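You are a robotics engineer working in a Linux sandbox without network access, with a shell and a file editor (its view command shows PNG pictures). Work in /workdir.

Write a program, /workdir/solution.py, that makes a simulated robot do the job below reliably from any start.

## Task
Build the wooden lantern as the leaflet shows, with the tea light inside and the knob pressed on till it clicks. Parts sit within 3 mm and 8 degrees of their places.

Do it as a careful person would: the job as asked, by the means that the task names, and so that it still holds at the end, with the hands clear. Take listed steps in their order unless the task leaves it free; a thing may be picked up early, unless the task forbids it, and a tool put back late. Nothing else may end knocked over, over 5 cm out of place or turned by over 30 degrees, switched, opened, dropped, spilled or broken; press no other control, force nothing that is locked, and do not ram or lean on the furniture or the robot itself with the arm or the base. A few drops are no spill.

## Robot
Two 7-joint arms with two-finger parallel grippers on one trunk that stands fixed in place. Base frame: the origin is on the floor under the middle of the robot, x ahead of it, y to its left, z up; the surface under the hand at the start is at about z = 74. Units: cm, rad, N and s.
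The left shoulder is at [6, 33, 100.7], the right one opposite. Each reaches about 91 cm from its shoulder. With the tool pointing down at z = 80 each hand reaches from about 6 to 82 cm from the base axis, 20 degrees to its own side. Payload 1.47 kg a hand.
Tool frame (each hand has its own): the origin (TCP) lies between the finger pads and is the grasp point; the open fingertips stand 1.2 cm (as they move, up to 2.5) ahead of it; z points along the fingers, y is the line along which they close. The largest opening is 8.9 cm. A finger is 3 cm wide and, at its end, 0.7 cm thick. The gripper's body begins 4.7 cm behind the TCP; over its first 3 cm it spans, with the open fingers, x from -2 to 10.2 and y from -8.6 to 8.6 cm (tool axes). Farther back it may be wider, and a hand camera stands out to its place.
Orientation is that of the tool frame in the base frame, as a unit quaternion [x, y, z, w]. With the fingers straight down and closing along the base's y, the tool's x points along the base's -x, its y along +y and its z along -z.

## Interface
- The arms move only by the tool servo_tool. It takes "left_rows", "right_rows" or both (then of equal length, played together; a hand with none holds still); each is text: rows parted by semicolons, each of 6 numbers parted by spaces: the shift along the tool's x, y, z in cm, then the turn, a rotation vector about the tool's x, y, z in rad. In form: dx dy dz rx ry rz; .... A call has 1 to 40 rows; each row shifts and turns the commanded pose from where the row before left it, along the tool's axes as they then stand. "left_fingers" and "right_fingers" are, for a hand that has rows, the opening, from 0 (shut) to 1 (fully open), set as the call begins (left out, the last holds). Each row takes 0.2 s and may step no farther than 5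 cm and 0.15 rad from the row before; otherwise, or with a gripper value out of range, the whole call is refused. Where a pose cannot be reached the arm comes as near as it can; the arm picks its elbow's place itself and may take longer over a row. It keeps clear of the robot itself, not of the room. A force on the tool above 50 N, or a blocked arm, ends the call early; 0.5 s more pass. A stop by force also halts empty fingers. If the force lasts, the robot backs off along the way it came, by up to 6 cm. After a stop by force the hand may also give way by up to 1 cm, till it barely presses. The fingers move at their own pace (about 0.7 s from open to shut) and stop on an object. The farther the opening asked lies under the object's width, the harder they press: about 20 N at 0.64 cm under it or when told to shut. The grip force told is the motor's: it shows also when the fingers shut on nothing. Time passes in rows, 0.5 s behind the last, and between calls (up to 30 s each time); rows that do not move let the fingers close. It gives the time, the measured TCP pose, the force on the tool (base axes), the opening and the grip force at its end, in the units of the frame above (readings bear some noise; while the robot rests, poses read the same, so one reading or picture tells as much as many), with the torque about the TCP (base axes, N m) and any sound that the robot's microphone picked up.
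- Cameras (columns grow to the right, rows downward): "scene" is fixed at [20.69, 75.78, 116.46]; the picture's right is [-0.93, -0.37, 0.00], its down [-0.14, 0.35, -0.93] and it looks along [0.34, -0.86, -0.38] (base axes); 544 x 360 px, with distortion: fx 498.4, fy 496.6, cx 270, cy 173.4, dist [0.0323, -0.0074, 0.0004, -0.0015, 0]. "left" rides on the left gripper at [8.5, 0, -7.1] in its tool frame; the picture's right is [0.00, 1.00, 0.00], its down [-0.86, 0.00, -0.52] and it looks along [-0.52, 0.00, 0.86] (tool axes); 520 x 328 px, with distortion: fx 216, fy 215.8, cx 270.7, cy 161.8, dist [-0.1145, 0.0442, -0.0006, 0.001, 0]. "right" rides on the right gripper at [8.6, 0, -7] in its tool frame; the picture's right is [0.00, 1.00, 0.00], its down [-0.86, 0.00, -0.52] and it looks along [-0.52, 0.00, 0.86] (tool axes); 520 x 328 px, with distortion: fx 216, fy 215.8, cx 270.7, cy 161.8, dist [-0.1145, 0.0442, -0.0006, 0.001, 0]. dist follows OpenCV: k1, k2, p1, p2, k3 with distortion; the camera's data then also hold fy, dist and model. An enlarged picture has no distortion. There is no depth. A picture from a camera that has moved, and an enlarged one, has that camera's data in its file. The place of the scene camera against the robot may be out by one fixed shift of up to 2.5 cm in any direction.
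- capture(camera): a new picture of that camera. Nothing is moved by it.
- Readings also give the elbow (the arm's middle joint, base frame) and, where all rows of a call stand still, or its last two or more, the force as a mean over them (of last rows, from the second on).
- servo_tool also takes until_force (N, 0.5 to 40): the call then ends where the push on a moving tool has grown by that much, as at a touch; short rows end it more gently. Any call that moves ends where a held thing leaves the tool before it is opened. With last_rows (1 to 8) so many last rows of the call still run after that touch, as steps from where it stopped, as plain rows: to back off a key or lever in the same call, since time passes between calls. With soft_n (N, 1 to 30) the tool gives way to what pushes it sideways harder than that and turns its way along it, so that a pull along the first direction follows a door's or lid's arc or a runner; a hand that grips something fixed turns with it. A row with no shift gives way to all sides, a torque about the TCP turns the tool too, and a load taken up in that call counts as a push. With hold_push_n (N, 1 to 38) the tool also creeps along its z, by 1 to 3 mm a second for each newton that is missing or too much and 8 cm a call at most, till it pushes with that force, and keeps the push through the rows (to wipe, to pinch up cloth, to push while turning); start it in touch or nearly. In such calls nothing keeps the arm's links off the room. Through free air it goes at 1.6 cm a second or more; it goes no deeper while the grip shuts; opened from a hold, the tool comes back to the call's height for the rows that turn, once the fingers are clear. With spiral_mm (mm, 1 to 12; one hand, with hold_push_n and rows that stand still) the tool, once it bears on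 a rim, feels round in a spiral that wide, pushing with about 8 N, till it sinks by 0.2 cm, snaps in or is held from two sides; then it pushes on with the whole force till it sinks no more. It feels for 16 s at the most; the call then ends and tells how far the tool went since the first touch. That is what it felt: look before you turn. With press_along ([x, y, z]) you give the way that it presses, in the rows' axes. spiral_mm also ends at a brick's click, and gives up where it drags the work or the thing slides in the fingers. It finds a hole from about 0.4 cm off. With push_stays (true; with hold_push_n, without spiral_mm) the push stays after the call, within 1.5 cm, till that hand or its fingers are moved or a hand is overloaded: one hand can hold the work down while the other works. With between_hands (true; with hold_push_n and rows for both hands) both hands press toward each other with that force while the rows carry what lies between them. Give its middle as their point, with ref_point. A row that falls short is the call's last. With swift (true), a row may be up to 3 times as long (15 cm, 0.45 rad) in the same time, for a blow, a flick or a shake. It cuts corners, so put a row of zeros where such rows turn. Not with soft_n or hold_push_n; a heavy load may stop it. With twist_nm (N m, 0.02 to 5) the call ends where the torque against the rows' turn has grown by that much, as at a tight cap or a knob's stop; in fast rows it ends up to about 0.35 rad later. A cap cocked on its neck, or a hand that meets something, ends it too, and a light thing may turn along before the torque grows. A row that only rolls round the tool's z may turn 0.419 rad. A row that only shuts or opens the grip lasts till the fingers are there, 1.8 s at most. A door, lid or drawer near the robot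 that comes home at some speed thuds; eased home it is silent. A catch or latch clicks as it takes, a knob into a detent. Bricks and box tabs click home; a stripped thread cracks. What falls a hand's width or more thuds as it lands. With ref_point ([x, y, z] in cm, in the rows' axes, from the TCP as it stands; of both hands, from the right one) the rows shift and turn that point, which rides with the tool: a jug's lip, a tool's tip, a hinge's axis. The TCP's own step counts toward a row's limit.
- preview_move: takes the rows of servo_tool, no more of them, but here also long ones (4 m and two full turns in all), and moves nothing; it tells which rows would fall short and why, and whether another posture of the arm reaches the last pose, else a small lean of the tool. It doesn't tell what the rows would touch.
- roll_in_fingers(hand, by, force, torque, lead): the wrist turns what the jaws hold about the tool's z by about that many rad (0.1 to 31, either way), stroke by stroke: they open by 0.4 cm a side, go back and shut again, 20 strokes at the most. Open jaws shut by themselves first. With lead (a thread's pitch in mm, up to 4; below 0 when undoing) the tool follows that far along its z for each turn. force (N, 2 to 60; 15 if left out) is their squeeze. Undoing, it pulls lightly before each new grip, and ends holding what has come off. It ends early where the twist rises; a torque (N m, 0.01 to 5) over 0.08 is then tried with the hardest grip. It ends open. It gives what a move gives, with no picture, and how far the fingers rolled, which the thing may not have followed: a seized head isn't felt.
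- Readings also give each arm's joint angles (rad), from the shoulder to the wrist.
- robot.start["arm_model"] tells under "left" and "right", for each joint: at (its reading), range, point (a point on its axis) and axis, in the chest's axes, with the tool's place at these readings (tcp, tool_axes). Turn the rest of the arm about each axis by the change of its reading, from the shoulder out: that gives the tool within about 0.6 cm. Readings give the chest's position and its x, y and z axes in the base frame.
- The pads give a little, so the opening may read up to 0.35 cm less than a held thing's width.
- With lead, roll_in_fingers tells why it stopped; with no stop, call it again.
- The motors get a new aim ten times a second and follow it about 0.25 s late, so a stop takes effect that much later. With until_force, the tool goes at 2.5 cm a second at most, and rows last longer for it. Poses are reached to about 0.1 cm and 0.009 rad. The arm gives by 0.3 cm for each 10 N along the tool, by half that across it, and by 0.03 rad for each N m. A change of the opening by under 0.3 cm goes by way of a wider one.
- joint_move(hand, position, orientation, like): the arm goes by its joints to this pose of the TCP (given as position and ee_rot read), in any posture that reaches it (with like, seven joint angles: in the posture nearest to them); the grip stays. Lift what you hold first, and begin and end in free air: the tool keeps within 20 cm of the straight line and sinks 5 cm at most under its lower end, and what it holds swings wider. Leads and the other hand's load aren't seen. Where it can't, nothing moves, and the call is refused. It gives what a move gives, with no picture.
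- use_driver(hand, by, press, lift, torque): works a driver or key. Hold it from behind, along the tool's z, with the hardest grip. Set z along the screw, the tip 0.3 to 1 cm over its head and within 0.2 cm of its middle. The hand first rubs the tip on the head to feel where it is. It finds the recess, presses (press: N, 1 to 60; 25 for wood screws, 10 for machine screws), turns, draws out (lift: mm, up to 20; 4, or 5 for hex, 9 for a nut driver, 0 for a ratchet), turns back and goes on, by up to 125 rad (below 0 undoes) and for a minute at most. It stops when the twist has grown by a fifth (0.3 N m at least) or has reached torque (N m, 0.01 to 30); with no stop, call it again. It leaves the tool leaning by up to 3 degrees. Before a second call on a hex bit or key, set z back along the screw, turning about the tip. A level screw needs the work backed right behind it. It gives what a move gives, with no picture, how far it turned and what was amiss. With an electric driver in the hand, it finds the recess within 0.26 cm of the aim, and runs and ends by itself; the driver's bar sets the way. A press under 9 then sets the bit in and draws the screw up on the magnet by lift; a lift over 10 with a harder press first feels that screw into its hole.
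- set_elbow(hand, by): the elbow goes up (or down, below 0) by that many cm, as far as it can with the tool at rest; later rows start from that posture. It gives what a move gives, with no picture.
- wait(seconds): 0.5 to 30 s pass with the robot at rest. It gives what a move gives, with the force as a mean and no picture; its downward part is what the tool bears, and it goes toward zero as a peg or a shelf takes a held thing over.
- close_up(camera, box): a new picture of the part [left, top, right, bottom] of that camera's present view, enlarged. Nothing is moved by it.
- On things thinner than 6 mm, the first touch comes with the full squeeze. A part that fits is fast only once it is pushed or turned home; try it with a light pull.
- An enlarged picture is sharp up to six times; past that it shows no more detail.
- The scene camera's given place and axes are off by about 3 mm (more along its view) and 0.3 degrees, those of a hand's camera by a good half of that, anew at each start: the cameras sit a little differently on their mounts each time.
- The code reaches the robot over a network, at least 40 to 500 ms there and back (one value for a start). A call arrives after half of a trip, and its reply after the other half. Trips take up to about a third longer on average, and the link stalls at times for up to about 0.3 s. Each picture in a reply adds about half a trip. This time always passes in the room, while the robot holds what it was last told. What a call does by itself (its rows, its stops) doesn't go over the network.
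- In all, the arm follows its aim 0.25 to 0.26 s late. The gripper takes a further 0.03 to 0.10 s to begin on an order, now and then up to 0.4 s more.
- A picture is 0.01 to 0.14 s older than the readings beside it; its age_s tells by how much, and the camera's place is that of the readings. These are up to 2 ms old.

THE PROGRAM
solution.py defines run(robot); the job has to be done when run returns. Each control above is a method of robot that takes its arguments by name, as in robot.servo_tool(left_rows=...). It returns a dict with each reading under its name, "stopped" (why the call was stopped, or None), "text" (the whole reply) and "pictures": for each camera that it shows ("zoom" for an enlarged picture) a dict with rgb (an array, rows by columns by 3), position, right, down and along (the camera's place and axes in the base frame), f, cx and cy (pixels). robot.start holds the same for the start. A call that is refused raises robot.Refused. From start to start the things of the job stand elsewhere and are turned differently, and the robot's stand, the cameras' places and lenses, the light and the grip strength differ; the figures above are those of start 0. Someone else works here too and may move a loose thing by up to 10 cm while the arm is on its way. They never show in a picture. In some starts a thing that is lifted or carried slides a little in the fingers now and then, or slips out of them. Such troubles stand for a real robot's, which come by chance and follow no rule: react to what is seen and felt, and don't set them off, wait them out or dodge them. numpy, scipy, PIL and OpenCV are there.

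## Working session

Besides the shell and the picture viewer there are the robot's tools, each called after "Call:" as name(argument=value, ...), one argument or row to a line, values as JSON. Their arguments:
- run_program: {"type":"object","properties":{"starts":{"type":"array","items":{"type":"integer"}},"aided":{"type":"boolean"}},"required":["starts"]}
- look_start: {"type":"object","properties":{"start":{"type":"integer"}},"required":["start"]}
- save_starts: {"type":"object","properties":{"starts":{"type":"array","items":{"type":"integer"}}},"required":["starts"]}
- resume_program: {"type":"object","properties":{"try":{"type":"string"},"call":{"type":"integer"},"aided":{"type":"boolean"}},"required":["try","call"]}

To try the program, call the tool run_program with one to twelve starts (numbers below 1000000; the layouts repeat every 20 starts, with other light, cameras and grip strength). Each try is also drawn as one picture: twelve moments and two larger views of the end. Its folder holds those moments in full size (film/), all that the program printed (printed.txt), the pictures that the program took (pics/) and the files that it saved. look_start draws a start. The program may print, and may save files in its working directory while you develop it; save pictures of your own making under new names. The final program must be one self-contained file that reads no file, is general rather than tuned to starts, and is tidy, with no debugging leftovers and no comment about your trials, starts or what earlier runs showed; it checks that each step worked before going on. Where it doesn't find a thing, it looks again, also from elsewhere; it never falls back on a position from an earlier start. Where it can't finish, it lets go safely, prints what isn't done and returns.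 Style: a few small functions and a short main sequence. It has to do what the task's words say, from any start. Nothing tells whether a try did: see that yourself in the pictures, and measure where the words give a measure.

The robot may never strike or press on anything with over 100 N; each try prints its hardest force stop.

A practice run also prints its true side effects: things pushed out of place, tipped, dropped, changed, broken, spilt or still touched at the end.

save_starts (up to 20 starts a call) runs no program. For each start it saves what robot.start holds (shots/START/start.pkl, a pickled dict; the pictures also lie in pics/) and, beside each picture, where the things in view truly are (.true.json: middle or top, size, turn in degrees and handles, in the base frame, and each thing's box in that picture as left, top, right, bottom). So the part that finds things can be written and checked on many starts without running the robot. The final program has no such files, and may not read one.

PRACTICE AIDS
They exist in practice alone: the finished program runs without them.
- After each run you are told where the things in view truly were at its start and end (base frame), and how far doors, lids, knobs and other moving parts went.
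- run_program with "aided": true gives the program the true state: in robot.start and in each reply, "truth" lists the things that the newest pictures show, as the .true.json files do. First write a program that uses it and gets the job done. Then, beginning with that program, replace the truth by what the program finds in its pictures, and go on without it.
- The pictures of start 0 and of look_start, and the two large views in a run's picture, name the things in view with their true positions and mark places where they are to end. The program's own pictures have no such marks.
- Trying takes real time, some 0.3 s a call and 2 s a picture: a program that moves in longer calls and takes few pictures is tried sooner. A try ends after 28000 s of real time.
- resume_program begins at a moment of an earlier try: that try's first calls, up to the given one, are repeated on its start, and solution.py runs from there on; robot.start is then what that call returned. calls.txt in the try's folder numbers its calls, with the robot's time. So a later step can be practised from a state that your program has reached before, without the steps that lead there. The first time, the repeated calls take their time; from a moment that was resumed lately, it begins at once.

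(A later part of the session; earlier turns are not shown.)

```bash
cd /workdir; cat src/3_arm.py src/4_bench.py
```

```text
# ---------------------------------------------------------------- moving

OPEN, UPPER_ARM, FOREARM = 8.9, 29.8, 35.1
CAMERA = pose((8.5, 0, -7.1)) @ spin(-31.2, 1) @ spin(90)
WRIST_BALL = 7.5 * Rotation.create_group('I').apply((0, 0.6, 0.8))
Posture = collections.namedtuple('Posture', 'wrist length bearing twist bend roll')


class Arm:
    """One arm with its hand and camera.

    It keeps track of the commanded pose (aim), of the part in its fingers (load) and of that part's pose there (held).
    """

    def __init__(self, robot, side):
        self.robot, self.side, self.reading = robot, side, robot.start
        self.sign = 1 if side == 'left' else -1
        self.shoulder = np.add(robot.start['chest position'], robot.start['arm_model'][side]['point'][1])
        self.rest = pointing_down((34, 40 * self.sign, 110), 150 * self.sign)
        self.aim, self.mount_error, self.heard = self.pose, np.eye(4), ''
        self.load, self.held, self.width = None, None, None

    def read(self, name):
        return np.array(self.reading[f'{self.side}_{name}'])

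    @property
    def pose(self):
        return pose(self.read('position'), Rotation.from_quat(self.read('ee_rot')).as_rotvec())

    @property
    def opening(self):
        return float(self.read('gripper_width'))

    def posture(self, T):
        """The wrist's place and the joints' rough angles (degrees) for a tool pose, with the elbow up."""
        fingers, neck = T[:3, 2], T[:3, 3] - 24.7 * T[:3, 2] - self.shoulder
        wrist = neck
        for _ in range(3):
            length, bearing = norm(wrist), np.arctan2(wrist[1], wrist[0])
            fold = np.arccos(min((FOREARM ** 2 + length ** 2 - UPPER_ARM ** 2) / (2 * FOREARM * length), 1))
            pitch = np.arcsin(wrist[2] / length) - fold - 0.22
            c, s, cp, sp = np.cos(bearing), np.sin(bearing), np.cos(pitch), np.sin(pitch)
            ahead, aside, up = np.array([(c * cp, s * cp, sp), (-s, c, 0), (-c * sp, -s * sp, cp)])
            twist = np.arctan(-(fingers @ aside) * (fingers @ up) / ((fingers @ up) ** 2 + 0.05))
            x, y = (np.cos(twist) * aside + np.sin(twist) * up) @ T[:3, :2]
            roll = np.arctan2(x, -y)
            wrist = neck - 7.6 * T[:3, :2] @ (np.cos(roll), np.sin(roll))
        bend = np.arctan2(np.copysign(np.hypot(fingers @ up, fingers @ aside), -fingers @ up), fingers @ ahead)
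        twist = np.arctan2(abs(fingers @ aside), abs(fingers @ up) + 0.3)
        return Posture(wrist + self.shoulder, norm(wrist), *np.degrees((bearing, twist, bend, roll)))

    def strain(self, T):
        """Cost of a pose: 0 where it is easy, above 10 where the arm can hardly take it."""
        p = self.posture(T)
        excess = (p.length - 61.5, 24 - p.length, -self.sign * p.bearing - 50, p.twist - 45, 12 - p.bend, abs(p.roll) - 138)
        return np.maximum(excess, 0) ** 2 @ (2, 0.33, 0.2, 0.03, 0.1, 0.025)

    def within_reach(self, T):
        inward = np.r_[self.shoulder[:2] - T[:2, 3], 0]
        for _ in range(60):
            if self.posture(T).length < 63.8:
                break
            T = shifted(T, 0.5 * inward / norm(inward))
        return T

    def body(self, T, opening=OPEN):
        """Points on the hand and the wrist at a tool pose."""
        return np.r_[apply(T, hand_skin(opening)), self.posture(T).wrist + WRIST_BALL]

    def winding(self, T):
        """Yaw of the tool, counted so that turning between two poses never passes the last joint's end stop."""
        p = self.posture(T)
        middle = 180 + p.bearing + (self.sign * np.degrees(self.read('joint angles')[6]) if T is self.aim else p.roll)
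        return middle + (heading(T)[0] - middle + 180) % 360 - 180

    def call(self, control, **arguments):
        """Make a call that moves the arm. Tells why it was stopped, and notices when the load is lost."""
        self.reading = control(**arguments)
        self.heard += str(self.reading.get('heard') or '')
        if self.load:
            self.load.pose = self.pose @ self.held
            if self.opening < max(0.4 * self.width, self.width - 0.8):
                kind, self.load, self.aim = self.load.kind, None, self.pose
                raise Trouble(f'the {kind} slipped out of the fingers')
        return self.reading['stopped']

    def play(self, poses, opening=None, **options):
        """Pass through the poses, one row each. Tells whether the move was stopped."""
        for start in range(0, len(poses), 40):
            chain = [self.aim] + poses[start:start + 40]
            rows = [screw(inv(a) @ b) for a, b in zip(chain, chain[1:])]
            options[self.side + '_rows'] = ';'.join(' '.join(f'{v:.5f}' for v in row) for row in rows)
            if opening is not None:
                options[self.side + '_fingers'] = opening / OPEN
            stopped, self.aim = self.call(self.robot.servo_tool, **options), chain[-1]
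            if stopped:
                line = [a @ pose(k * r[:3], k * r[3:]) for a, r in zip(chain, rows) for k in np.linspace(0, 1, 9)]
                nearest = min(line, key=lambda T: norm(T[:3, 3] - self.pose[:3, 3]))
                self.aim = nearest if "row's line" in stopped else self.pose
                return True
        return False

    def line(self, goal, step, start=None):
        """Poses on the straight way to the goal."""
        start = self.aim if start is None else start
        way = screw(inv(start) @ goal)
        count = int(max(norm(way[:3]) / step, norm(way[3:]) / 0.13)) + 1
        return [start @ pose(way[:3] * k, way[3:] * k) for k in np.arange(1, count + 1) / count]

    def move(self, goal, step=3.0, opening=None, **options):
        return self.play(self.line(goal, step), opening, **options)

    def grip(self, opening):
        self.play([self.aim], opening)

    def trim(self, share):
        """In free air, draw the believed aim toward the measured pose."""
        off = share * screw(inv(self.aim) @ self.pose)
        self.aim = self.aim @ pose(off[:3], off[3:])

    def glide(self, poses, opening=None, **options):
        """Move through free air."""
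        if self.play(poses, opening, **options):
            raise Trouble(f'the {self.side} arm was stopped on its way: ' + self.reading['stopped'])

    def lags(self):
        off = screw(inv(self.aim) @ self.pose)
        return norm(off[:3]) > 0.9 or norm(off[3:]) > 0.05

    def swing(self, goal):
        """Go to a pose high above the bench by the joints, and end with the elbow up."""
        p = self.posture(goal)
        like = np.radians([-self.sign * p.bearing, 0, 0, 100, 0, p.bend, self.sign * p.roll])
        try:
            stopped = self.call(self.robot.joint_move, hand=self.side, position=goal[:3, 3].tolist(),
                                orientation=Rotation.from_matrix(goal[:3, :3]).as_quat().tolist(), like=like.tolist())
        except self.robot.Refused:
            return False
        self.aim = self.pose
        return not stopped

    def rise(self, level):
        if self.aim[2, 3] < level:
            self.glide(self.line(self.within_reach(raised(self.aim, level - self.aim[2, 3])), 3.0))

    def route(self, goal, obstacles):
        """Waypoints from above the aim to above the goal, just high enough for the hand and its load."""
        ends = np.array([np.r_[T[:3, 3], self.winding(T), heading(T)[1]] for T in (self.aim, goal)])
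        count = int(abs((ends[1] - ends[0]) / (3, 3, 3, 7, 0.1, 0.1, 0.1)).max()) + 2
        way = [pose(x[:3], x[4:]) @ pointing_down((0, 0, 0), x[3]) for x in np.linspace(*ends, count)]
        load = skin(self.load.solids(self.held), 1.0) if self.load else np.zeros((0, 3))
        heights = [T[2, 3] + headroom(np.r_[self.body(T), apply(T, load)], obstacles, 2.5 if self.load else 3.5)
                   for T in map(self.within_reach, way)]
        return [self.within_reach(raised(T, min(max(heights[:i + 2]), max(heights[max(i - 1, 0):])) - T[2, 3]))
                for i, T in enumerate(way)]

    def cross(self, goal, obstacles, opening):
        """Follow the route. Where the wrist turns over on it, go back the same way, as nothing else undoes that."""
        poses, pace = [self.aim], 2.5 if self.load else 4.5
        for waypoint in self.route(goal, obstacles):
            poses += self.line(waypoint, pace, poses[-1])
        self.glide(poses[1:], opening)
        if abs(self.read('joint angles')[4]) > 2.3:
            self.glide(poses[-2::-1])
            raise Trouble(f'the {self.side} wrist cannot turn that way')

    def travel(self, goal, obstacles, opening=None):
        """Rise, cross over the obstacles while turning, and come down gently on the goal."""
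        self.cross(goal, obstacles, opening)
        if abs(self.read('joint angles')[2]) > 1.1 or self.lags():
            self.rise(112 if self.load else 106)
            self.swing(self.aim)
            self.cross(goal, obstacles, opening)
        if norm(goal - self.aim) > 0.01 and not self.lags():
            self.glide(self.line(goal, 0.5), until_force=8)
        if self.lags():
            self.aim = self.pose
            raise Trouble(f'the {self.side} arm does not get to where it should')
        self.trim(0.3)

    def settle(self, goal, point, tolerance):
        """Nudge the tool until a point that rides on it is at its place for the goal, or until it touches."""
        for attempt in range(10):
            nudge = 0.03 * (attempt > 0) * np.array([np.cos(2.4 * attempt), np.sin(2.4 * attempt), 0])
            if self.move(shifted(goal, nudge), 0.4, until_force=6):
                return
            self.trim(0.3)
            if (abs(apply(self.pose, point) - apply(goal, point)) < tolerance).all():
                return

    def view(self, points=None):
        """A picture; where points are given, one enlarged to just hold them."""
        if points is None:
            return View(self, self.robot.capture(camera=self.side)['pictures'][self.side])
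        whole = View(self, self.robot.start['pictures'][self.side])
        whole.given = self.pose @ CAMERA
        pixels, size = whole.project(points), np.array(whole.rgb.shape[1::-1])
        low, high = np.clip([pixels.min(axis=0) - 10, pixels.max(axis=0) + 10], 0, size)
        half = size / 2 * np.clip(((high - low) / size).max(), 1 / 6, 1)
        middle = np.clip((low + high) / 2, half, size - half)
        frame = [int(v) for v in np.r_[middle - half, middle + half]]
        return View(self, self.robot.close_up(camera=self.side, box=frame)['pictures']['zoom'])


def looking_at(point, distance, yaw, tilt, aside=0):
    """Tool pose whose camera sees the point from that far, tilted from the vertical and turned aside."""
    tool = pointing_down((0, 0, 0), yaw, tilt - 31.2)
    sight = apply(tool @ CAMERA @ spin(aside, 1), (0, 0, distance))
    return pose(np.asarray(point) - sight) @ tool


def look(arm, point, distance, obstacles, yaw, tilt, aside=0):
    """Bring the open hand to a clear, easy pose near the wished one, from which it sees the point."""
    choices = []
    for turn, lean, back in itertools.product(range(-180, 180, 20), (0, 12, -12, 24, -24, -40, -55), (0, 5, 10)):
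        T = looking_at(point, distance + back, yaw + turn, tilt + lean, aside)
        choices.append((abs(turn) / 25 + abs(lean) / 8 + back / 3 + 2 * arm.strain(T), T))
    best, lowest = None, np.inf
    for cost, T in sorted(choices, key=lambda choice: choice[0]):
        if cost < lowest:
            cost += 10 * (3 - distances(arm.body(T), obstacles).min())
            best, lowest = (T, cost) if cost < lowest else (best, lowest)
    arm.travel(best, obstacles, OPEN)


def park(arm, obstacles):
    if norm(arm.aim[:3, 3] - arm.rest[:3, 3]) > 2:
        arm.rise(105)
        if not arm.swing(arm.rest):
            arm.travel(arm.rest, obstacles)


# ---------------------------------------------------------------- finding things

TABLE, BOARD, RACK = 74.0, 0.9, 1.2
SURVEY = {'right': [(60, -38), (45, -12)], 'left': [(65, 2), (48, 27)]}
MAP_LEVELS = {'base': [1.8], 'roof': [1.2], 'frame': [1.0], 'tea light': [1.4], 'knob': [1.0],
              'post': [3.0, 6.0, 9.0, 11.3], 'panel': [10.2]}
RACKED = {'post': [pose((x, 0, RACK)) for x in (-7.5, -2.5, 2.5, 7.5)],
          'panel': [pose((x, 0, 0)) @ spin(90) for x in (-6, -2, 2, 6)]}
RACKS = {'post': box('wood', (-9.5, 9.5), (-1.8, 1.8), (0, RACK)),
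         'panel': box('wood', (-7.6, 7.6), (-4.9, 4.9), (0, 1.4))}
LEAFLET = Solid('white', [(x, y, z) for y in (-21, 21) for x, z in ((0, 0), (13.4, 26.5), (19.3, 0))])
ROUGH = (0.8, 0.8, 0.5, 0.15, 0.15, 0.15)
ASLANT = (1.5, 1.5, 0.03, 0.002, 0.002, 0.1)
FLAT = (0.3, 0.3, 0.015, 0.002, 0.002, 0.04)
LOOKALIKES = {'base': [spin(90), spin(180), spin(270)], 'post': [spin(30), spin(60)], 'panel': [spin(180, 1)],
              'tea light': [pose((0, 0, -2)) @ spin(180, 1)],
              'knob': [spin(180, 1)] + [spin(a) @ spin(b, 1) for a in range(0, 360, 60) for b in (45, 90, 135)]}
NEARBY = [pose((x, y, 0)) @ spin(yaw) for x in (0, -2, 2) for y in (0, -2, 2) for yaw in (0, -18, 18)]


class Bench:
    """The two arms, and what is known of the things before them."""

    def __init__(self, robot):
        self.robot, self.arms = robot, [Arm(robot, 'right'), Arm(robot, 'left')]
        self.fixtures = [box('', (15, 120), (-80, 80), (TABLE - 9, TABLE))]
        self.arm, self.parts, self.lantern, self.board = self.arms[0], [], None, None
        self.built, self.upset = {}, False
        self.standpoints = itertools.cycle([(0, 0), (3, -6), (-3, 6)])

    def around(self, *but):
        return self.fixtures + [s for part in self.parts if part not in but for s in part.solids()]

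    def fasten(self, part, seat):
        """Count the part as a piece of the lantern."""
        self.parts.remove(part)
        self.built[part] = seat
        self.lantern.shape += part.solids(seat)

    def loosen(self, part):
        """Count a piece of the lantern as a part of its own again. Gives its seat."""
        seat = self.built.pop(part)
        part.pose, part.put_off = self.lantern.pose @ seat, 0
        self.parts.append(part)
        self.lantern.shape = SHAPES['base'] + [s for piece, T in self.built.items() for s in piece.solids(T)]
        return seat

    def on_lantern(self, part):
        return part is not self.lantern and norm((part.middle() - self.lantern.middle())[:2]) < 6.5

    def use(self, arm):
        """Get the other arm out of this one's way."""
        park(self.arms[1 - self.arms.index(arm)], self.around())
        self.arm = arm
        return arm

    def arm_for(self, point):
        """Choose the arm that is to look at a place."""
        def bother(arm):
            x, y, _ = point - arm.shoulder
            across = -arm.sign * np.degrees(np.arctan2(y, x))
            return max(abs(np.hypot(x, y) - 43) - 13, 0) + max(across - 40, 0) / 2 + 4 * (arm is not self.arm)

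        return self.use(min(self.arms, key=bother))

    def survey(self):
        """Pictures of the whole bench from above, each time from somewhere else."""
        views, (ahead, aside) = [], next(self.standpoints)
        for arm in self.arms:
            for x, y in SURVEY[self.use(arm).side]:
                arm.travel(looking_at((x + ahead, y + aside, TABLE), 43, 180, 8), self.around(), OPEN)
                views.append(arm.view())
        return views


def find_first(views, name, shape, yaws, taken=()):
    """The likeliest pose of an upright shape on the board."""
    where = spot(views, shape, TABLE + BOARD + np.array(MAP_LEVELS[name]), yaws, taken)
    if where is None:
        raise Trouble(f'no {name} is to be seen')
    return raised(where, TABLE + BOARD)


def find_rack(bench, views, kind):
    """Enter a rack and its four parts. Gives the rack's pose."""
    shape = [s.moved(T) for T in RACKED[kind] for s in SHAPES[kind]]
    rack = Part('rack', find_first(views, kind, shape, range(-45, 50, 5)), shape + [RACKS[kind]])
    where = fit(views, rack, rack.pose, FLAT, [])[0]
    bench.parts += [Part(kind, where @ T) for T in RACKED[kind]]
    bench.fixtures.append(RACKS[kind].moved(where))
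    return where


def find_leaflet(bench, views):
    """Enter the leaflet, which the hands must not knock over."""
    foot = spot(views, [box('white', (0, 2), (-21, 21), (0, 1))], [TABLE + 1], range(-25, 30, 5))
    if foot is not None:
        leaflet = Part('leaflet', raised(foot, TABLE), [LEAFLET])
        fits = [fit(views, leaflet, leaflet.pose @ pose((0, y, 0)), ASLANT, [], spans=WIDE) for y in range(-12, 13, 2)]
        bench.fixtures.append(LEAFLET.moved(max(fits, key=lambda f: f[1])[0] @ pose((-0.3, 0, 0))))


def map_bench(bench):
    """Take a survey, and enter all parts, the board and the leaflet roughly."""
    views, bench.parts, bench.fixtures = bench.survey(), [], bench.fixtures[:1]
    find_rack(bench, views, 'panel')
    bench.board = find_rack(bench, views, 'post') @ pose((-4, -29.5, 0))
    bench.fixtures.append(box('', (-15, 15), (-36, 36), (-BOARD, 0)).moved(bench.board))
    find_leaflet(bench, views)
    for kind in ('base', 'roof', 'frame', 'tea light', 'knob'):
        yaws = range(0, 5 if kind in ROUND else 90, 5)
        bench.parts.append(Part(kind, find_first(views, kind, SHAPES[kind], yaws, bench.around()[len(bench.fixtures):])))
    bench.lantern = next(part for part in bench.parts if part.kind == 'base')


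def calibrate_on_base(bench, arm):
    base, views = bench.lantern, []
    for yaw, tilt, aside in ((90, 40, 0), (130, 5, 28), (180, 40, 0), (230, 5, -28), (270, 35, 0), (180, 0, 0)):
        look(arm, apply(base.pose, (0, 0, BASE_TOP)), 25, bench.around(), yaw * arm.sign, tilt, aside)
        views.append(arm.view(base.points()))
    where, score = calibrate(arm, views, base, bench.around(base))
    if score < 0.55:
        arm.mount_error = np.eye(4)
        raise Trouble('the base was not where the survey showed it')
    base.pose = where


def prepare(bench):
    """Learn where things lie, and how the cameras sit on the hands."""
    for _ in range(4):
        try:
            map_bench(bench)
            for arm in reversed(bench.arms):
                calibrate_on_base(bench, bench.use(arm))
            return
        except (Trouble, bench.robot.Refused) as trouble:
            print('Looking again:', trouble)
    raise Trouble('the kit could not be made out')


def framing(part, margin=1.0):
    """Points that a picture of the part should hold."""
    points = part.points()
    return list(itertools.product(*zip(points.min(axis=0) - margin, points.max(axis=0) + margin)))


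def lookalikes(part, where):
    """The pose, and others in which the part has nearly the same outline."""
    return [where] + [where @ part.tipped(turn) for turn in LOOKALIKES.get(part.kind, [])]


def settled(part, fixtures):
    """The pose in which the part rests on the fixtures, if that is close to the pose that it seems to have."""
    points, middle, limits = apply(part.pose, skin(part.shape, 0.15)), part.middle(), np.array((0.5, 0.14, 0.14))
    rises = np.array([100 - s.hit(points + (0, 0, 100), np.array([0, 0, -1])) for s in fixtures])
    rise = rises.max(axis=0, where=rises < 0.7, initial=-9)
    x, y, _ = (points - middle).T
    lowest = linprog((1, 0, 0), -np.c_[np.ones(len(x)), y, -x], -rise, bounds=np.c_[-limits, limits])
    if not lowest.success or (abs(lowest.x) > 0.99 * limits).any():
        return part.pose
    return raised(pose(middle, (*lowest.x[1:], 0)) @ pose(-middle) @ part.pose, lowest.x[0])


def examine(bench, part):
    """Fit the part's pose to two close pictures. Tells whether the part is there."""
    views, point = [], np.append(part.middle()[:2], (part.middle()[2] + part.points()[:, 2].max()) / 2)
    arm, others = bench.arm_for(point), bench.around(part)
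    for yaw, tilt in ((90 * arm.sign, 35), (180, 15)):
        look(arm, point, 22, bench.around(), yaw, tilt)
        views.append(arm.view(framing(part)))
    guesses = {'knob': lookalikes(part, part.pose), 'base': part.pose @ NEARBY}.get(part.kind, [part.pose])
    where, score = max((fit(views, part, T, ROUGH, others, spans=WIDE) for T in guesses), key=lambda f: f[1])
    if score < 0.6:
        return False
    part.pose = where
    if bench.on_lantern(part):
        where, score = fit(views, bench.lantern, bench.lantern.pose, FLAT, bench.around(bench.lantern))
        bench.lantern.pose = where if score > 0.6 else bench.lantern.pose
    else:
        part.pose = settled(part, bench.fixtures)
    if part.kind in ROUND:
        part.pose = part.pose @ spin(np.degrees(np.arctan2(part.pose[2, 1], part.pose[2, 0])))
    return True


def identify(views, part, others, near):
    """The pose, in any attitude, that best explains what the pictures show of the part near a place."""
    clues, guesses = Clues(views, part, others), []
    places = RANDOM.uniform((-17, -17, TABLE), (17, 17, TABLE + 20), (150000, 3)) + np.append(near[:2], 0)
    for axes, count in (((1, 1, 1), 6), ((0, 0, 1), 2)):
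        distinct = []
        for T in clues.tumble(places, axes):
            if all(norm(part.middle(T) - part.middle(U)) + 3 * norm((T - U)[:3, 2]) > 1.5 for U in distinct):
                distinct.append(T)
        guesses += distinct[:count]
    spans = WIDE if part.kind in ('base', 'frame', 'roof') else FINE
    poses, scores = zip(*[fit(views, part, T, ROUGH, others, spans=spans) for G in guesses for T in lookalikes(part, G)])
    merits = np.add(scores, 2 * clues.rate(poses)) + [0.05 * T[2, 2] for T in poses]
    return poses[merits.argmax()], scores[merits.argmax()]


def search(bench, part, near):
    """Look for the part from all around a place. Tells whether it was found."""
    arm, others, views = bench.arm_for(near), bench.around(part), []
    for yaw, tilt in ((70, 35), (140, 20), (220, 20), (290, 35)):
        look(arm, (*near[:2], TABLE + 3), 32, others, yaw * arm.sign, tilt)
        views.append(arm.view())
    where, score = identify(views, part, others, near)
    if score > 0.4:
        part.pose = where
    return score > 0.4 and examine(bench, part)


def stray_places(bench, part):
    """Places on the whole bench that show the part's colour with no known thing to account for it."""
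    clues, grid, places = Clues(bench.survey(), part, bench.around(part)), GRID[::2, ::2], []
    layers = [clues.backing(np.dstack([grid, np.full(grid.shape[:2], TABLE + z)])) for z in (0.3, 1.2, 2.5, 5)]
    strength = cv2.GaussianBlur(np.max(layers, axis=0), (0, 0), 1.2)
    for _ in range(4):
        nearness = strength - norm(grid - part.middle()[:2], axis=2) / 100
        cell = np.unravel_index(np.where(strength > 0.2, nearness, -9).argmax(), strength.shape)
        if strength[cell] > 0.2:
            places.append(np.append(grid[cell], TABLE))
            strength[norm(grid - grid[cell], axis=2) < 12] = 0
    return places


def locate(bench, part):
    """Measure where the part is; if it is not where it should be, search near there and then everywhere."""
    last = part.pose
    if examine(bench, part) or search(bench, part, part.middle()):
        return
    part.pose = last
    if not any(search(bench, part, place) for place in stray_places(bench, part)):
        part.pose = last
        raise Stuck(f'the {part.kind} is not to be found')
```

```bash
cd /workdir; cat src/5_plan.py
```

```text
# ---------------------------------------------------------------- choosing grasps

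# A pinch is a frame in the part, closed along its y; sides shift the pads across it. Turn is the step of the part's
# symmetry, floor the lowest that the fingers may reach on the upright part, entry how deep the part goes into its
# seat, releases are the heights over the seat at which it may be let go, and press is the force that seats it.
Pinch = collections.namedtuple('Pinch', 'frame width cost')
Handling = collections.namedtuple('Handling', 'pinches turn floor entry press sides releases', defaults=[(0,), (0,)])
HANDLING = {
    'tea light': Handling([Pinch(pose((0, 0, 1.35)), 3.8, 0)], 20, 0.95, RECESS, 2),
    'post': Handling([Pinch(pose((0, 0, z)), 1.8, cost) for z, cost in ((8.9, 0), (7.1, 6), (5.2, 12))],
                     90, 0, TENON, 7, (0, -0.8, 0.8)),
    'panel': Handling([Pinch(pose((0, 0, 9.15)), 0.4, 0)]
                      + [Pinch(pose((x, 0, z)), 0.4, 10) for x in (-2.6, 2.6) for z in (1.2, 5.2, 9.15)]
                      + [Pinch(pose((0, 0, z)) @ spin(90), 7.3, cost) for z, cost in ((9.2, 8), (7.4, 9), (5.2, 12), (1.5, 15))],
                      180, 0, POST, 3, (0, -0.8, 0.8), (0, 3, 4.5)),
    'frame': Handling([Pinch(pose((0, y, 0.6)), 3.0, 0) for y in (-4.3, 4.3)]
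                      + [Pinch(pose((0, 4.8, 0.6)) @ spin(90, 0), FRAME, 20)], 90, 0.18, TENON, 7),
    'roof': Handling([Pinch(pose((0, 0, 4.55)), 3.0, 0)]
                     + [Pinch(pose((0, 5.2, 1.4)) @ spin(turn, 0), 1.35, 40) for turn in (90, -90)], 90, 3.8, EAVE, 4),
    'knob': Handling([Pinch(pose((0, 0, 1.4)), 2.48, 0)], 20, 0.25, 1.0, 32),
}
# The attitudes in which a part may be set down. From a slanting one it sinks flat as the fingers leave.
UPRIGHT, LYING, SLANTING = np.eye(4), [spin(90, 1), spin(-90, 1)], spin(45, 0)
RESTS = {'tea light': [UPRIGHT, spin(180, 1)] + LYING, 'knob': [UPRIGHT, spin(180, 1)] + LYING, 'post': LYING,
         'panel': [spin(90, 0), spin(-90, 0)] + [SLANTING @ spin(angle, 1) for angle in range(0, 360, 90)],
         'frame': [UPRIGHT, SLANTING], 'roof': [UPRIGHT, SLANTING]}
SPARE, DEPTH, STEEPEST = 2.0, 1.3, 0.42
REGRIP, SINKING, SHOVING, DEAREST = 25, 90, 230, 600
PADS = np.array(list(itertools.product(np.linspace(-1.8, 1.8, 15), (-1, 1), np.linspace(-4.5, 0, 16))))
SHOVE = Pinch(None, 0, 0)
Target = collections.namedtuple('Target', 'cost pose floor seat')
Plan = collections.namedtuple('Plan', 'cost arm pinch grasp source target')
Choice = collections.namedtuple('Choice', 'cost ways')


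def symmetries(part):
    """Turns after which the part is as before."""
    ends = (0, 180) if part.kind in REVERSIBLE else (0,)
    return [part.tipped(spin(yaw) @ spin(end, 1)) for end in ends for yaw in range(0, 360, HANDLING[part.kind].turn)]


def slants(where):
    return abs(where[2, :3]).max() < 0.9


def backward(tool):
    """The way out from a grasp that keeps the part between the open fingers, for 1 cm of height."""
    way = (0, 0, 1) - tool[2, 1] * tool[:3, 1]
    return way / way[2]


def kept_above(floor, where, grasp, width):
    """The grasp, drawn back as far as the fingers need to stay above the floor with the part at that pose."""
    tool = where @ grasp
    lowest = tool[2] @ (0, 0, fingertip(width), 1) - abs(tool[2, :2]) @ (1.55, width / 2 + 0.75)
    return shifted(grasp, max(floor - lowest, 0) * backward(tool) @ where[:3, :3])


def looseness(pinch, grasp):
    """Cost of a grasp whose pads cover the pinch only with their rim."""
    x, _, z = (pinch.frame[:3, 3] - grasp[:3, 3]) @ grasp[:3, :3]
    outside = max(abs(x) - 1.55, z - fingertip(pinch.width))
    return 25 * max(outside + 0.5, 0) ** 2 + 1000 * (outside > 0.12)


def awkwardness(arm, tool):
    """Cost of a tool pose for its lean, and for the strain on the arm there and on the way out."""
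    lean, posture = np.degrees(np.arccos(min(-tool[2, 2], 1))), arm.posture(tool)
    return (lean / 20 + (lean / 25) ** 2 + 15 * abs(tool[2, 1]) + abs(posture.roll) / 90 + 1000 * (posture.length > 64.2)
            + arm.strain(tool) + arm.strain(shifted(tool, 8 * backward(tool))))


def nearness(tool, opening, corners):
    """How near the corners come to the hand."""
    return distances(apply(inv(tool), corners), gripper(opening)).min()


def crowding(arm, tool, width, obstacles, own):
    """Cost of how near the hand comes to other things, and its palm to the part's own points, on the way to a pose."""
    opening = min(width + SPARE, OPEN)
    points, way = arm.body(tool, opening), backward(tool)
    ahead = (points - tool[:3, 3]) @ tool[:3, 2]
    shut = apply(tool, [(1.55 * x, y * width / 2, fingertip(width)) for x, y in CORNERS])
    between = apply(tool, PADS * (1, max(width / 2 - 0.3, 0), 1) + (0, 0, fingertip(width)))
    tips, corners = np.r_[points[ahead > -1], shut], np.concatenate([s.points for s in obstacles])
    body = distances(points[ahead <= -1], obstacles).min()
    gaps = [distances(tips, obstacles).min(), distances(tips + way, obstacles).min(), body, body,
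            distances(points + 5 * way, obstacles).min(), nearness(tool, opening, np.r_[corners, corners - 2 * way]),
            distances(apply(inv(tool), np.r_[own, own - 4 * way]), gripper(opening)[6:]).min()]
    cost = np.maximum((0, 0.8, 0.6, 2, 2, 0.35, 0.7) - np.array(gaps), 0) ** 2 @ (3000, 30, 500, 8, 10, 1200, 400)
    return cost + 500 * (distances(between, [s for s in obstacles if s.colour not in ('', 'wood')]).min() < -0.05)


def cheapest(options, complete, limit):
    """The option that costs least once it is completed, or None. Completing never lowers an option's cost."""
    best = None
    for option in sorted(options, key=lambda option: option.cost):
        if option.cost < limit and (option := complete(option, limit)) and option.cost < limit:
            best, limit = option, option.cost
    return best


class Planner:
    """Weighs the ways to bring one part to its seat, as things stand."""

    def __init__(self, bench, part, seat):
        self.bench, self.part, self.handling = bench, part, HANDLING[part.kind]
        self.obstacles, self.skin, self.known = bench.around(part), skin(part.shape, 1.0), {}
        self.seats = []
        for yaw, short in itertools.product(range(0, 360, self.handling.turn), self.handling.releases):
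            where = raised(bench.lantern.pose @ seat @ spin(yaw), short)
            self.seats.append(Target(3 * short, where, where[2, 3] + self.handling.floor, seat @ spin(yaw)))

    def risk(self, way, where):
        """Cost of crowding, and of having failed before, with the part at that pose."""
        tool = where @ way.grasp
        key = (way.arm, way.pinch.width, tool.round(2).tobytes())
            apart = [norm(screw(inv(T) @ tool) / (3, 3, 3, 0.4, 0.4, 0.4)) for arm, T in self.part.failures if arm is way.arm]
            self.known[key] = (crowding(way.arm, tool, way.pinch.width, self.obstacles, apply(where, self.skin))
                               + 80 * np.exp(-np.square(apart)).sum())

    def at_source(self, way, limit):
        return way._replace(cost=way.cost + self.risk(way, way.source))

    def holds(self, where, pinches, sides):
        """For each grasp, the ways to take the part with it from where it lies."""
        floor = max(self.part.points(where)[:, 2].min(), TABLE)
        sources = [where @ T for T in symmetries(self.part)]
        for arm, pinch, lean, side in itertools.product(self.bench.arms, pinches, np.arange(-180, 180, 7.5), sides):
            plain = pinch.frame @ pointing_down((0, 0, 0), 0, lean) @ pose((side, 0, DEPTH - fingertip(pinch.width)))
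            grasps = [(T, kept_above(floor, T, plain, pinch.width)) for T in sources if (T @ plain)[2, 2] < -STEEPEST]
            cost = pinch.cost + 8 * abs(side) + 3 * (arm is not self.bench.arm)
            ways = [Plan(cost + awkwardness(arm, T @ grasp), arm, pinch, grasp, T, None)
                    for T, grasp in grasps if looseness(pinch, grasp) < 100]
            if ways:
                yield Choice(min(way.cost for way in ways), ways)

    def easiest(self, where, targets, pinches, sides=(0,), onward=lambda target: 0):
        """The plan that costs least, all told, to bring the part from that pose to one of the targets."""
        def at_target(way, limit):
            cost = way.cost + awkwardness(way.arm, way.target.pose @ way.grasp)
            cost += self.risk(way, way.target.pose) if cost < limit else 0
            return way._replace(cost=cost + (onward(way.target) if cost < limit else 0))

        def complete(choice, limit):
            ends = [t for t in targets if (t.pose @ choice.ways[0].grasp)[2, 2] < -STEEPEST]
            way = ends and cheapest(choice.ways, self.at_source, limit - min(t.cost for t in ends))
            grasps = [(t, kept_above(t.floor, t.pose, way.grasp, way.pinch.width)) for t in ends if way]
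            return cheapest([way._replace(cost=way.cost + t.cost + looseness(way.pinch, grasp), grasp=grasp, target=t)
                             for t, grasp in grasps], at_target, limit)

        return cheapest(self.holds(where, pinches, sides), complete, DEAREST)

    def direct(self, where, pinches, sides=(0,)):
        """The easiest plan straight to the seat. A round part goes in better once it has been stood upright."""
        tilt = np.degrees(np.arccos(np.clip(where[2, 2], -1, 1))) * (self.part.kind in ROUND)
        return self.easiest(where, [t._replace(cost=t.cost + tilt) for t in self.seats], pinches, sides)

    def free_places(self):
        """Places on the board with room around them, some way apart."""
        things = self.obstacles + [square('', [(5.8, 0), (5.8, 18)]).moved(self.bench.lantern.pose)]
        spots = apply(self.bench.board, list(itertools.product(range(-10, 11, 2), range(-31, 32, 2), [0])))
        low, high = (np.min([s.distance(spots + (0, 0, z)) for s in things if s.high[2] > spots[0, 2] + z], axis=0)
                     for z in (0.5, 5))
        room, places = 2 * np.minimum(low, 8) + np.minimum(high, 14), []
        while len(places) < 7 and room.max() > 0:
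            places.append(pose(spots[room.argmax()]))
            room[norm(spots - spots[room.argmax()], axis=1) < 9] = 0
        return places

    def rests(self):
        """Targets on the board from which the part could be taken anew."""
        kind, targets = self.part.kind, []
        for place, yaw, attitude in itertools.product(self.free_places(), range(0, 360, 45), RESTS[kind]):
            turn, gap = spin(yaw) @ attitude, 0.7 if kind in ('panel', 'knob') else 0.15
            where = place @ pose((*-self.part.middle(turn)[:2], gap - self.part.points(turn)[:, 2].min())) @ turn
            if distances(apply(raised(where, 0.7 - gap), self.skin), self.obstacles).min() > 0.6:
                floor = place[2, 3] + 0.1 + self.handling.floor * (attitude is UPRIGHT)
                targets.append(Target(REGRIP * (1 + self.part.moves) + SINKING * slants(turn), where, floor, None))
        return targets

    def detour(self):
        """The easiest plan to set the part down, counting what is then left to do."""
        outlook = {}

        def onward(rest):
            if slants(rest.pose):
                return 0
            where = raised(rest.pose, self.bench.board[2, 3] - self.part.points(rest.pose)[:, 2].min())
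            key = np.r_[self.part.middle(where), where[:3, 2]].round(1).tobytes()
            if key not in outlook:
                outlook[key] = self.direct(where, [pinch for pinch in self.handling.pinches if pinch.cost < 9])
            return outlook[key].cost if outlook[key] else SHOVING - 50

        return self.easiest(self.part.pose, self.rests(), self.handling.pinches, self.handling.sides, onward)

    def ways_out(self):
        """Shifts along the bench that take the part into nothing, the most promising first."""
        points, ends = apply(self.part.pose, self.skin), []
        things = [s for s in self.obstacles if s.high[2] > points[:, 2].min() + 0.4]
        for yaw, length in itertools.product(range(0, 360, 15), (5, 10)):
            shift = (self.bench.board @ spin(yaw))[:3, 0] * length
            gaps = [distances(points + share * shift, things).min() for share in np.linspace(0, 1, 7)]
            beyond = np.maximum(abs(apply(inv(self.bench.board), self.part.middle() + shift)[:2]) - (11, 32), 0).sum()
            if min(gaps) > min(gaps[0], 0) - 0.3:
                ends.append(Target(length + 2 * beyond - 3 * gaps[-1], shifted(self.part.pose, shift), 0, None))
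        return sorted(ends, key=lambda end: end.cost)[:10]

    def pushers(self, end):
        """Ways to set the fingers down behind the part so that they take it along to that end."""
        where, shift = self.part.pose, (end.pose - self.part.pose)[:3, 3]
        points, ahead = apply(where, self.skin) - self.part.middle(), shift / norm(shift)
        for aside, yaw, lean in itertools.product((0, -1.5, 1.5), range(0, 360, 90), (0, 20, -20)):
            spot = self.part.middle() + ahead * ((points @ ahead).min() - 2.6) + aside * np.cross(ahead, (0, 0, 1))
            tool = pointing_down((*spot[:2], TABLE), np.degrees(np.arctan2(ahead[1], ahead[0])) + yaw, lean)
            tool = shifted(tool, -fingertip(SPARE) * tool[:3, 2])
            sweep = np.array([apply(tool, hand_skin(SPARE)) + share * shift for share in np.linspace(0, 1, 6)])
            height = headroom(sweep.reshape(-1, 3), self.obstacles, 0.05)
            if distances(sweep[0] + (0, 0, height + 0.1) + 2 * ahead, self.part.solids()).min() < 0:
                tool = raised(tool, height)
                for arm in self.bench.arms:
                    cost = SHOVING + end.cost + 4 * abs(aside) + awkwardness(arm, tool) + awkwardness(arm, shifted(tool, shift))
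                    yield Plan(cost, arm, SHOVE, inv(where) @ tool, where, end)

    def shove(self):
        """The easiest plan to push the part to where it can be gripped."""
        def at_both_ends(way, limit):
            return way._replace(cost=way.cost + self.risk(way, way.source) + self.risk(way, way.target.pose))

        def gripped(way, limit):
            ways = [w for choice in self.holds(way.target.pose, self.handling.pinches, (0,)) for w in choice.ways]
            grip = cheapest(ways, self.at_source, SHOVING)
            return way._replace(cost=way.cost + (grip.cost if grip else SHOVING) / 2)

        pushes = [cheapest(self.pushers(end), at_both_ends, DEAREST) for end in self.ways_out()]
        return cheapest(filter(None, pushes), gripped, DEAREST)

    def plan(self, budget):
        """The easiest thing to do next."""
        best = self.direct(self.part.pose, self.handling.pinches, self.handling.sides)
        for other, least in ((self.detour, REGRIP + 30), (self.shove, SHOVING)):
            if least < min(budget, best.cost if best else budget):
                best = min(filter(None, (best, other())), key=lambda way: way.cost, default=None)
        if not best or best.cost > budget:
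            raise Stuck(f'the {self.part.kind} is hard to take where it lies')
        return best
```

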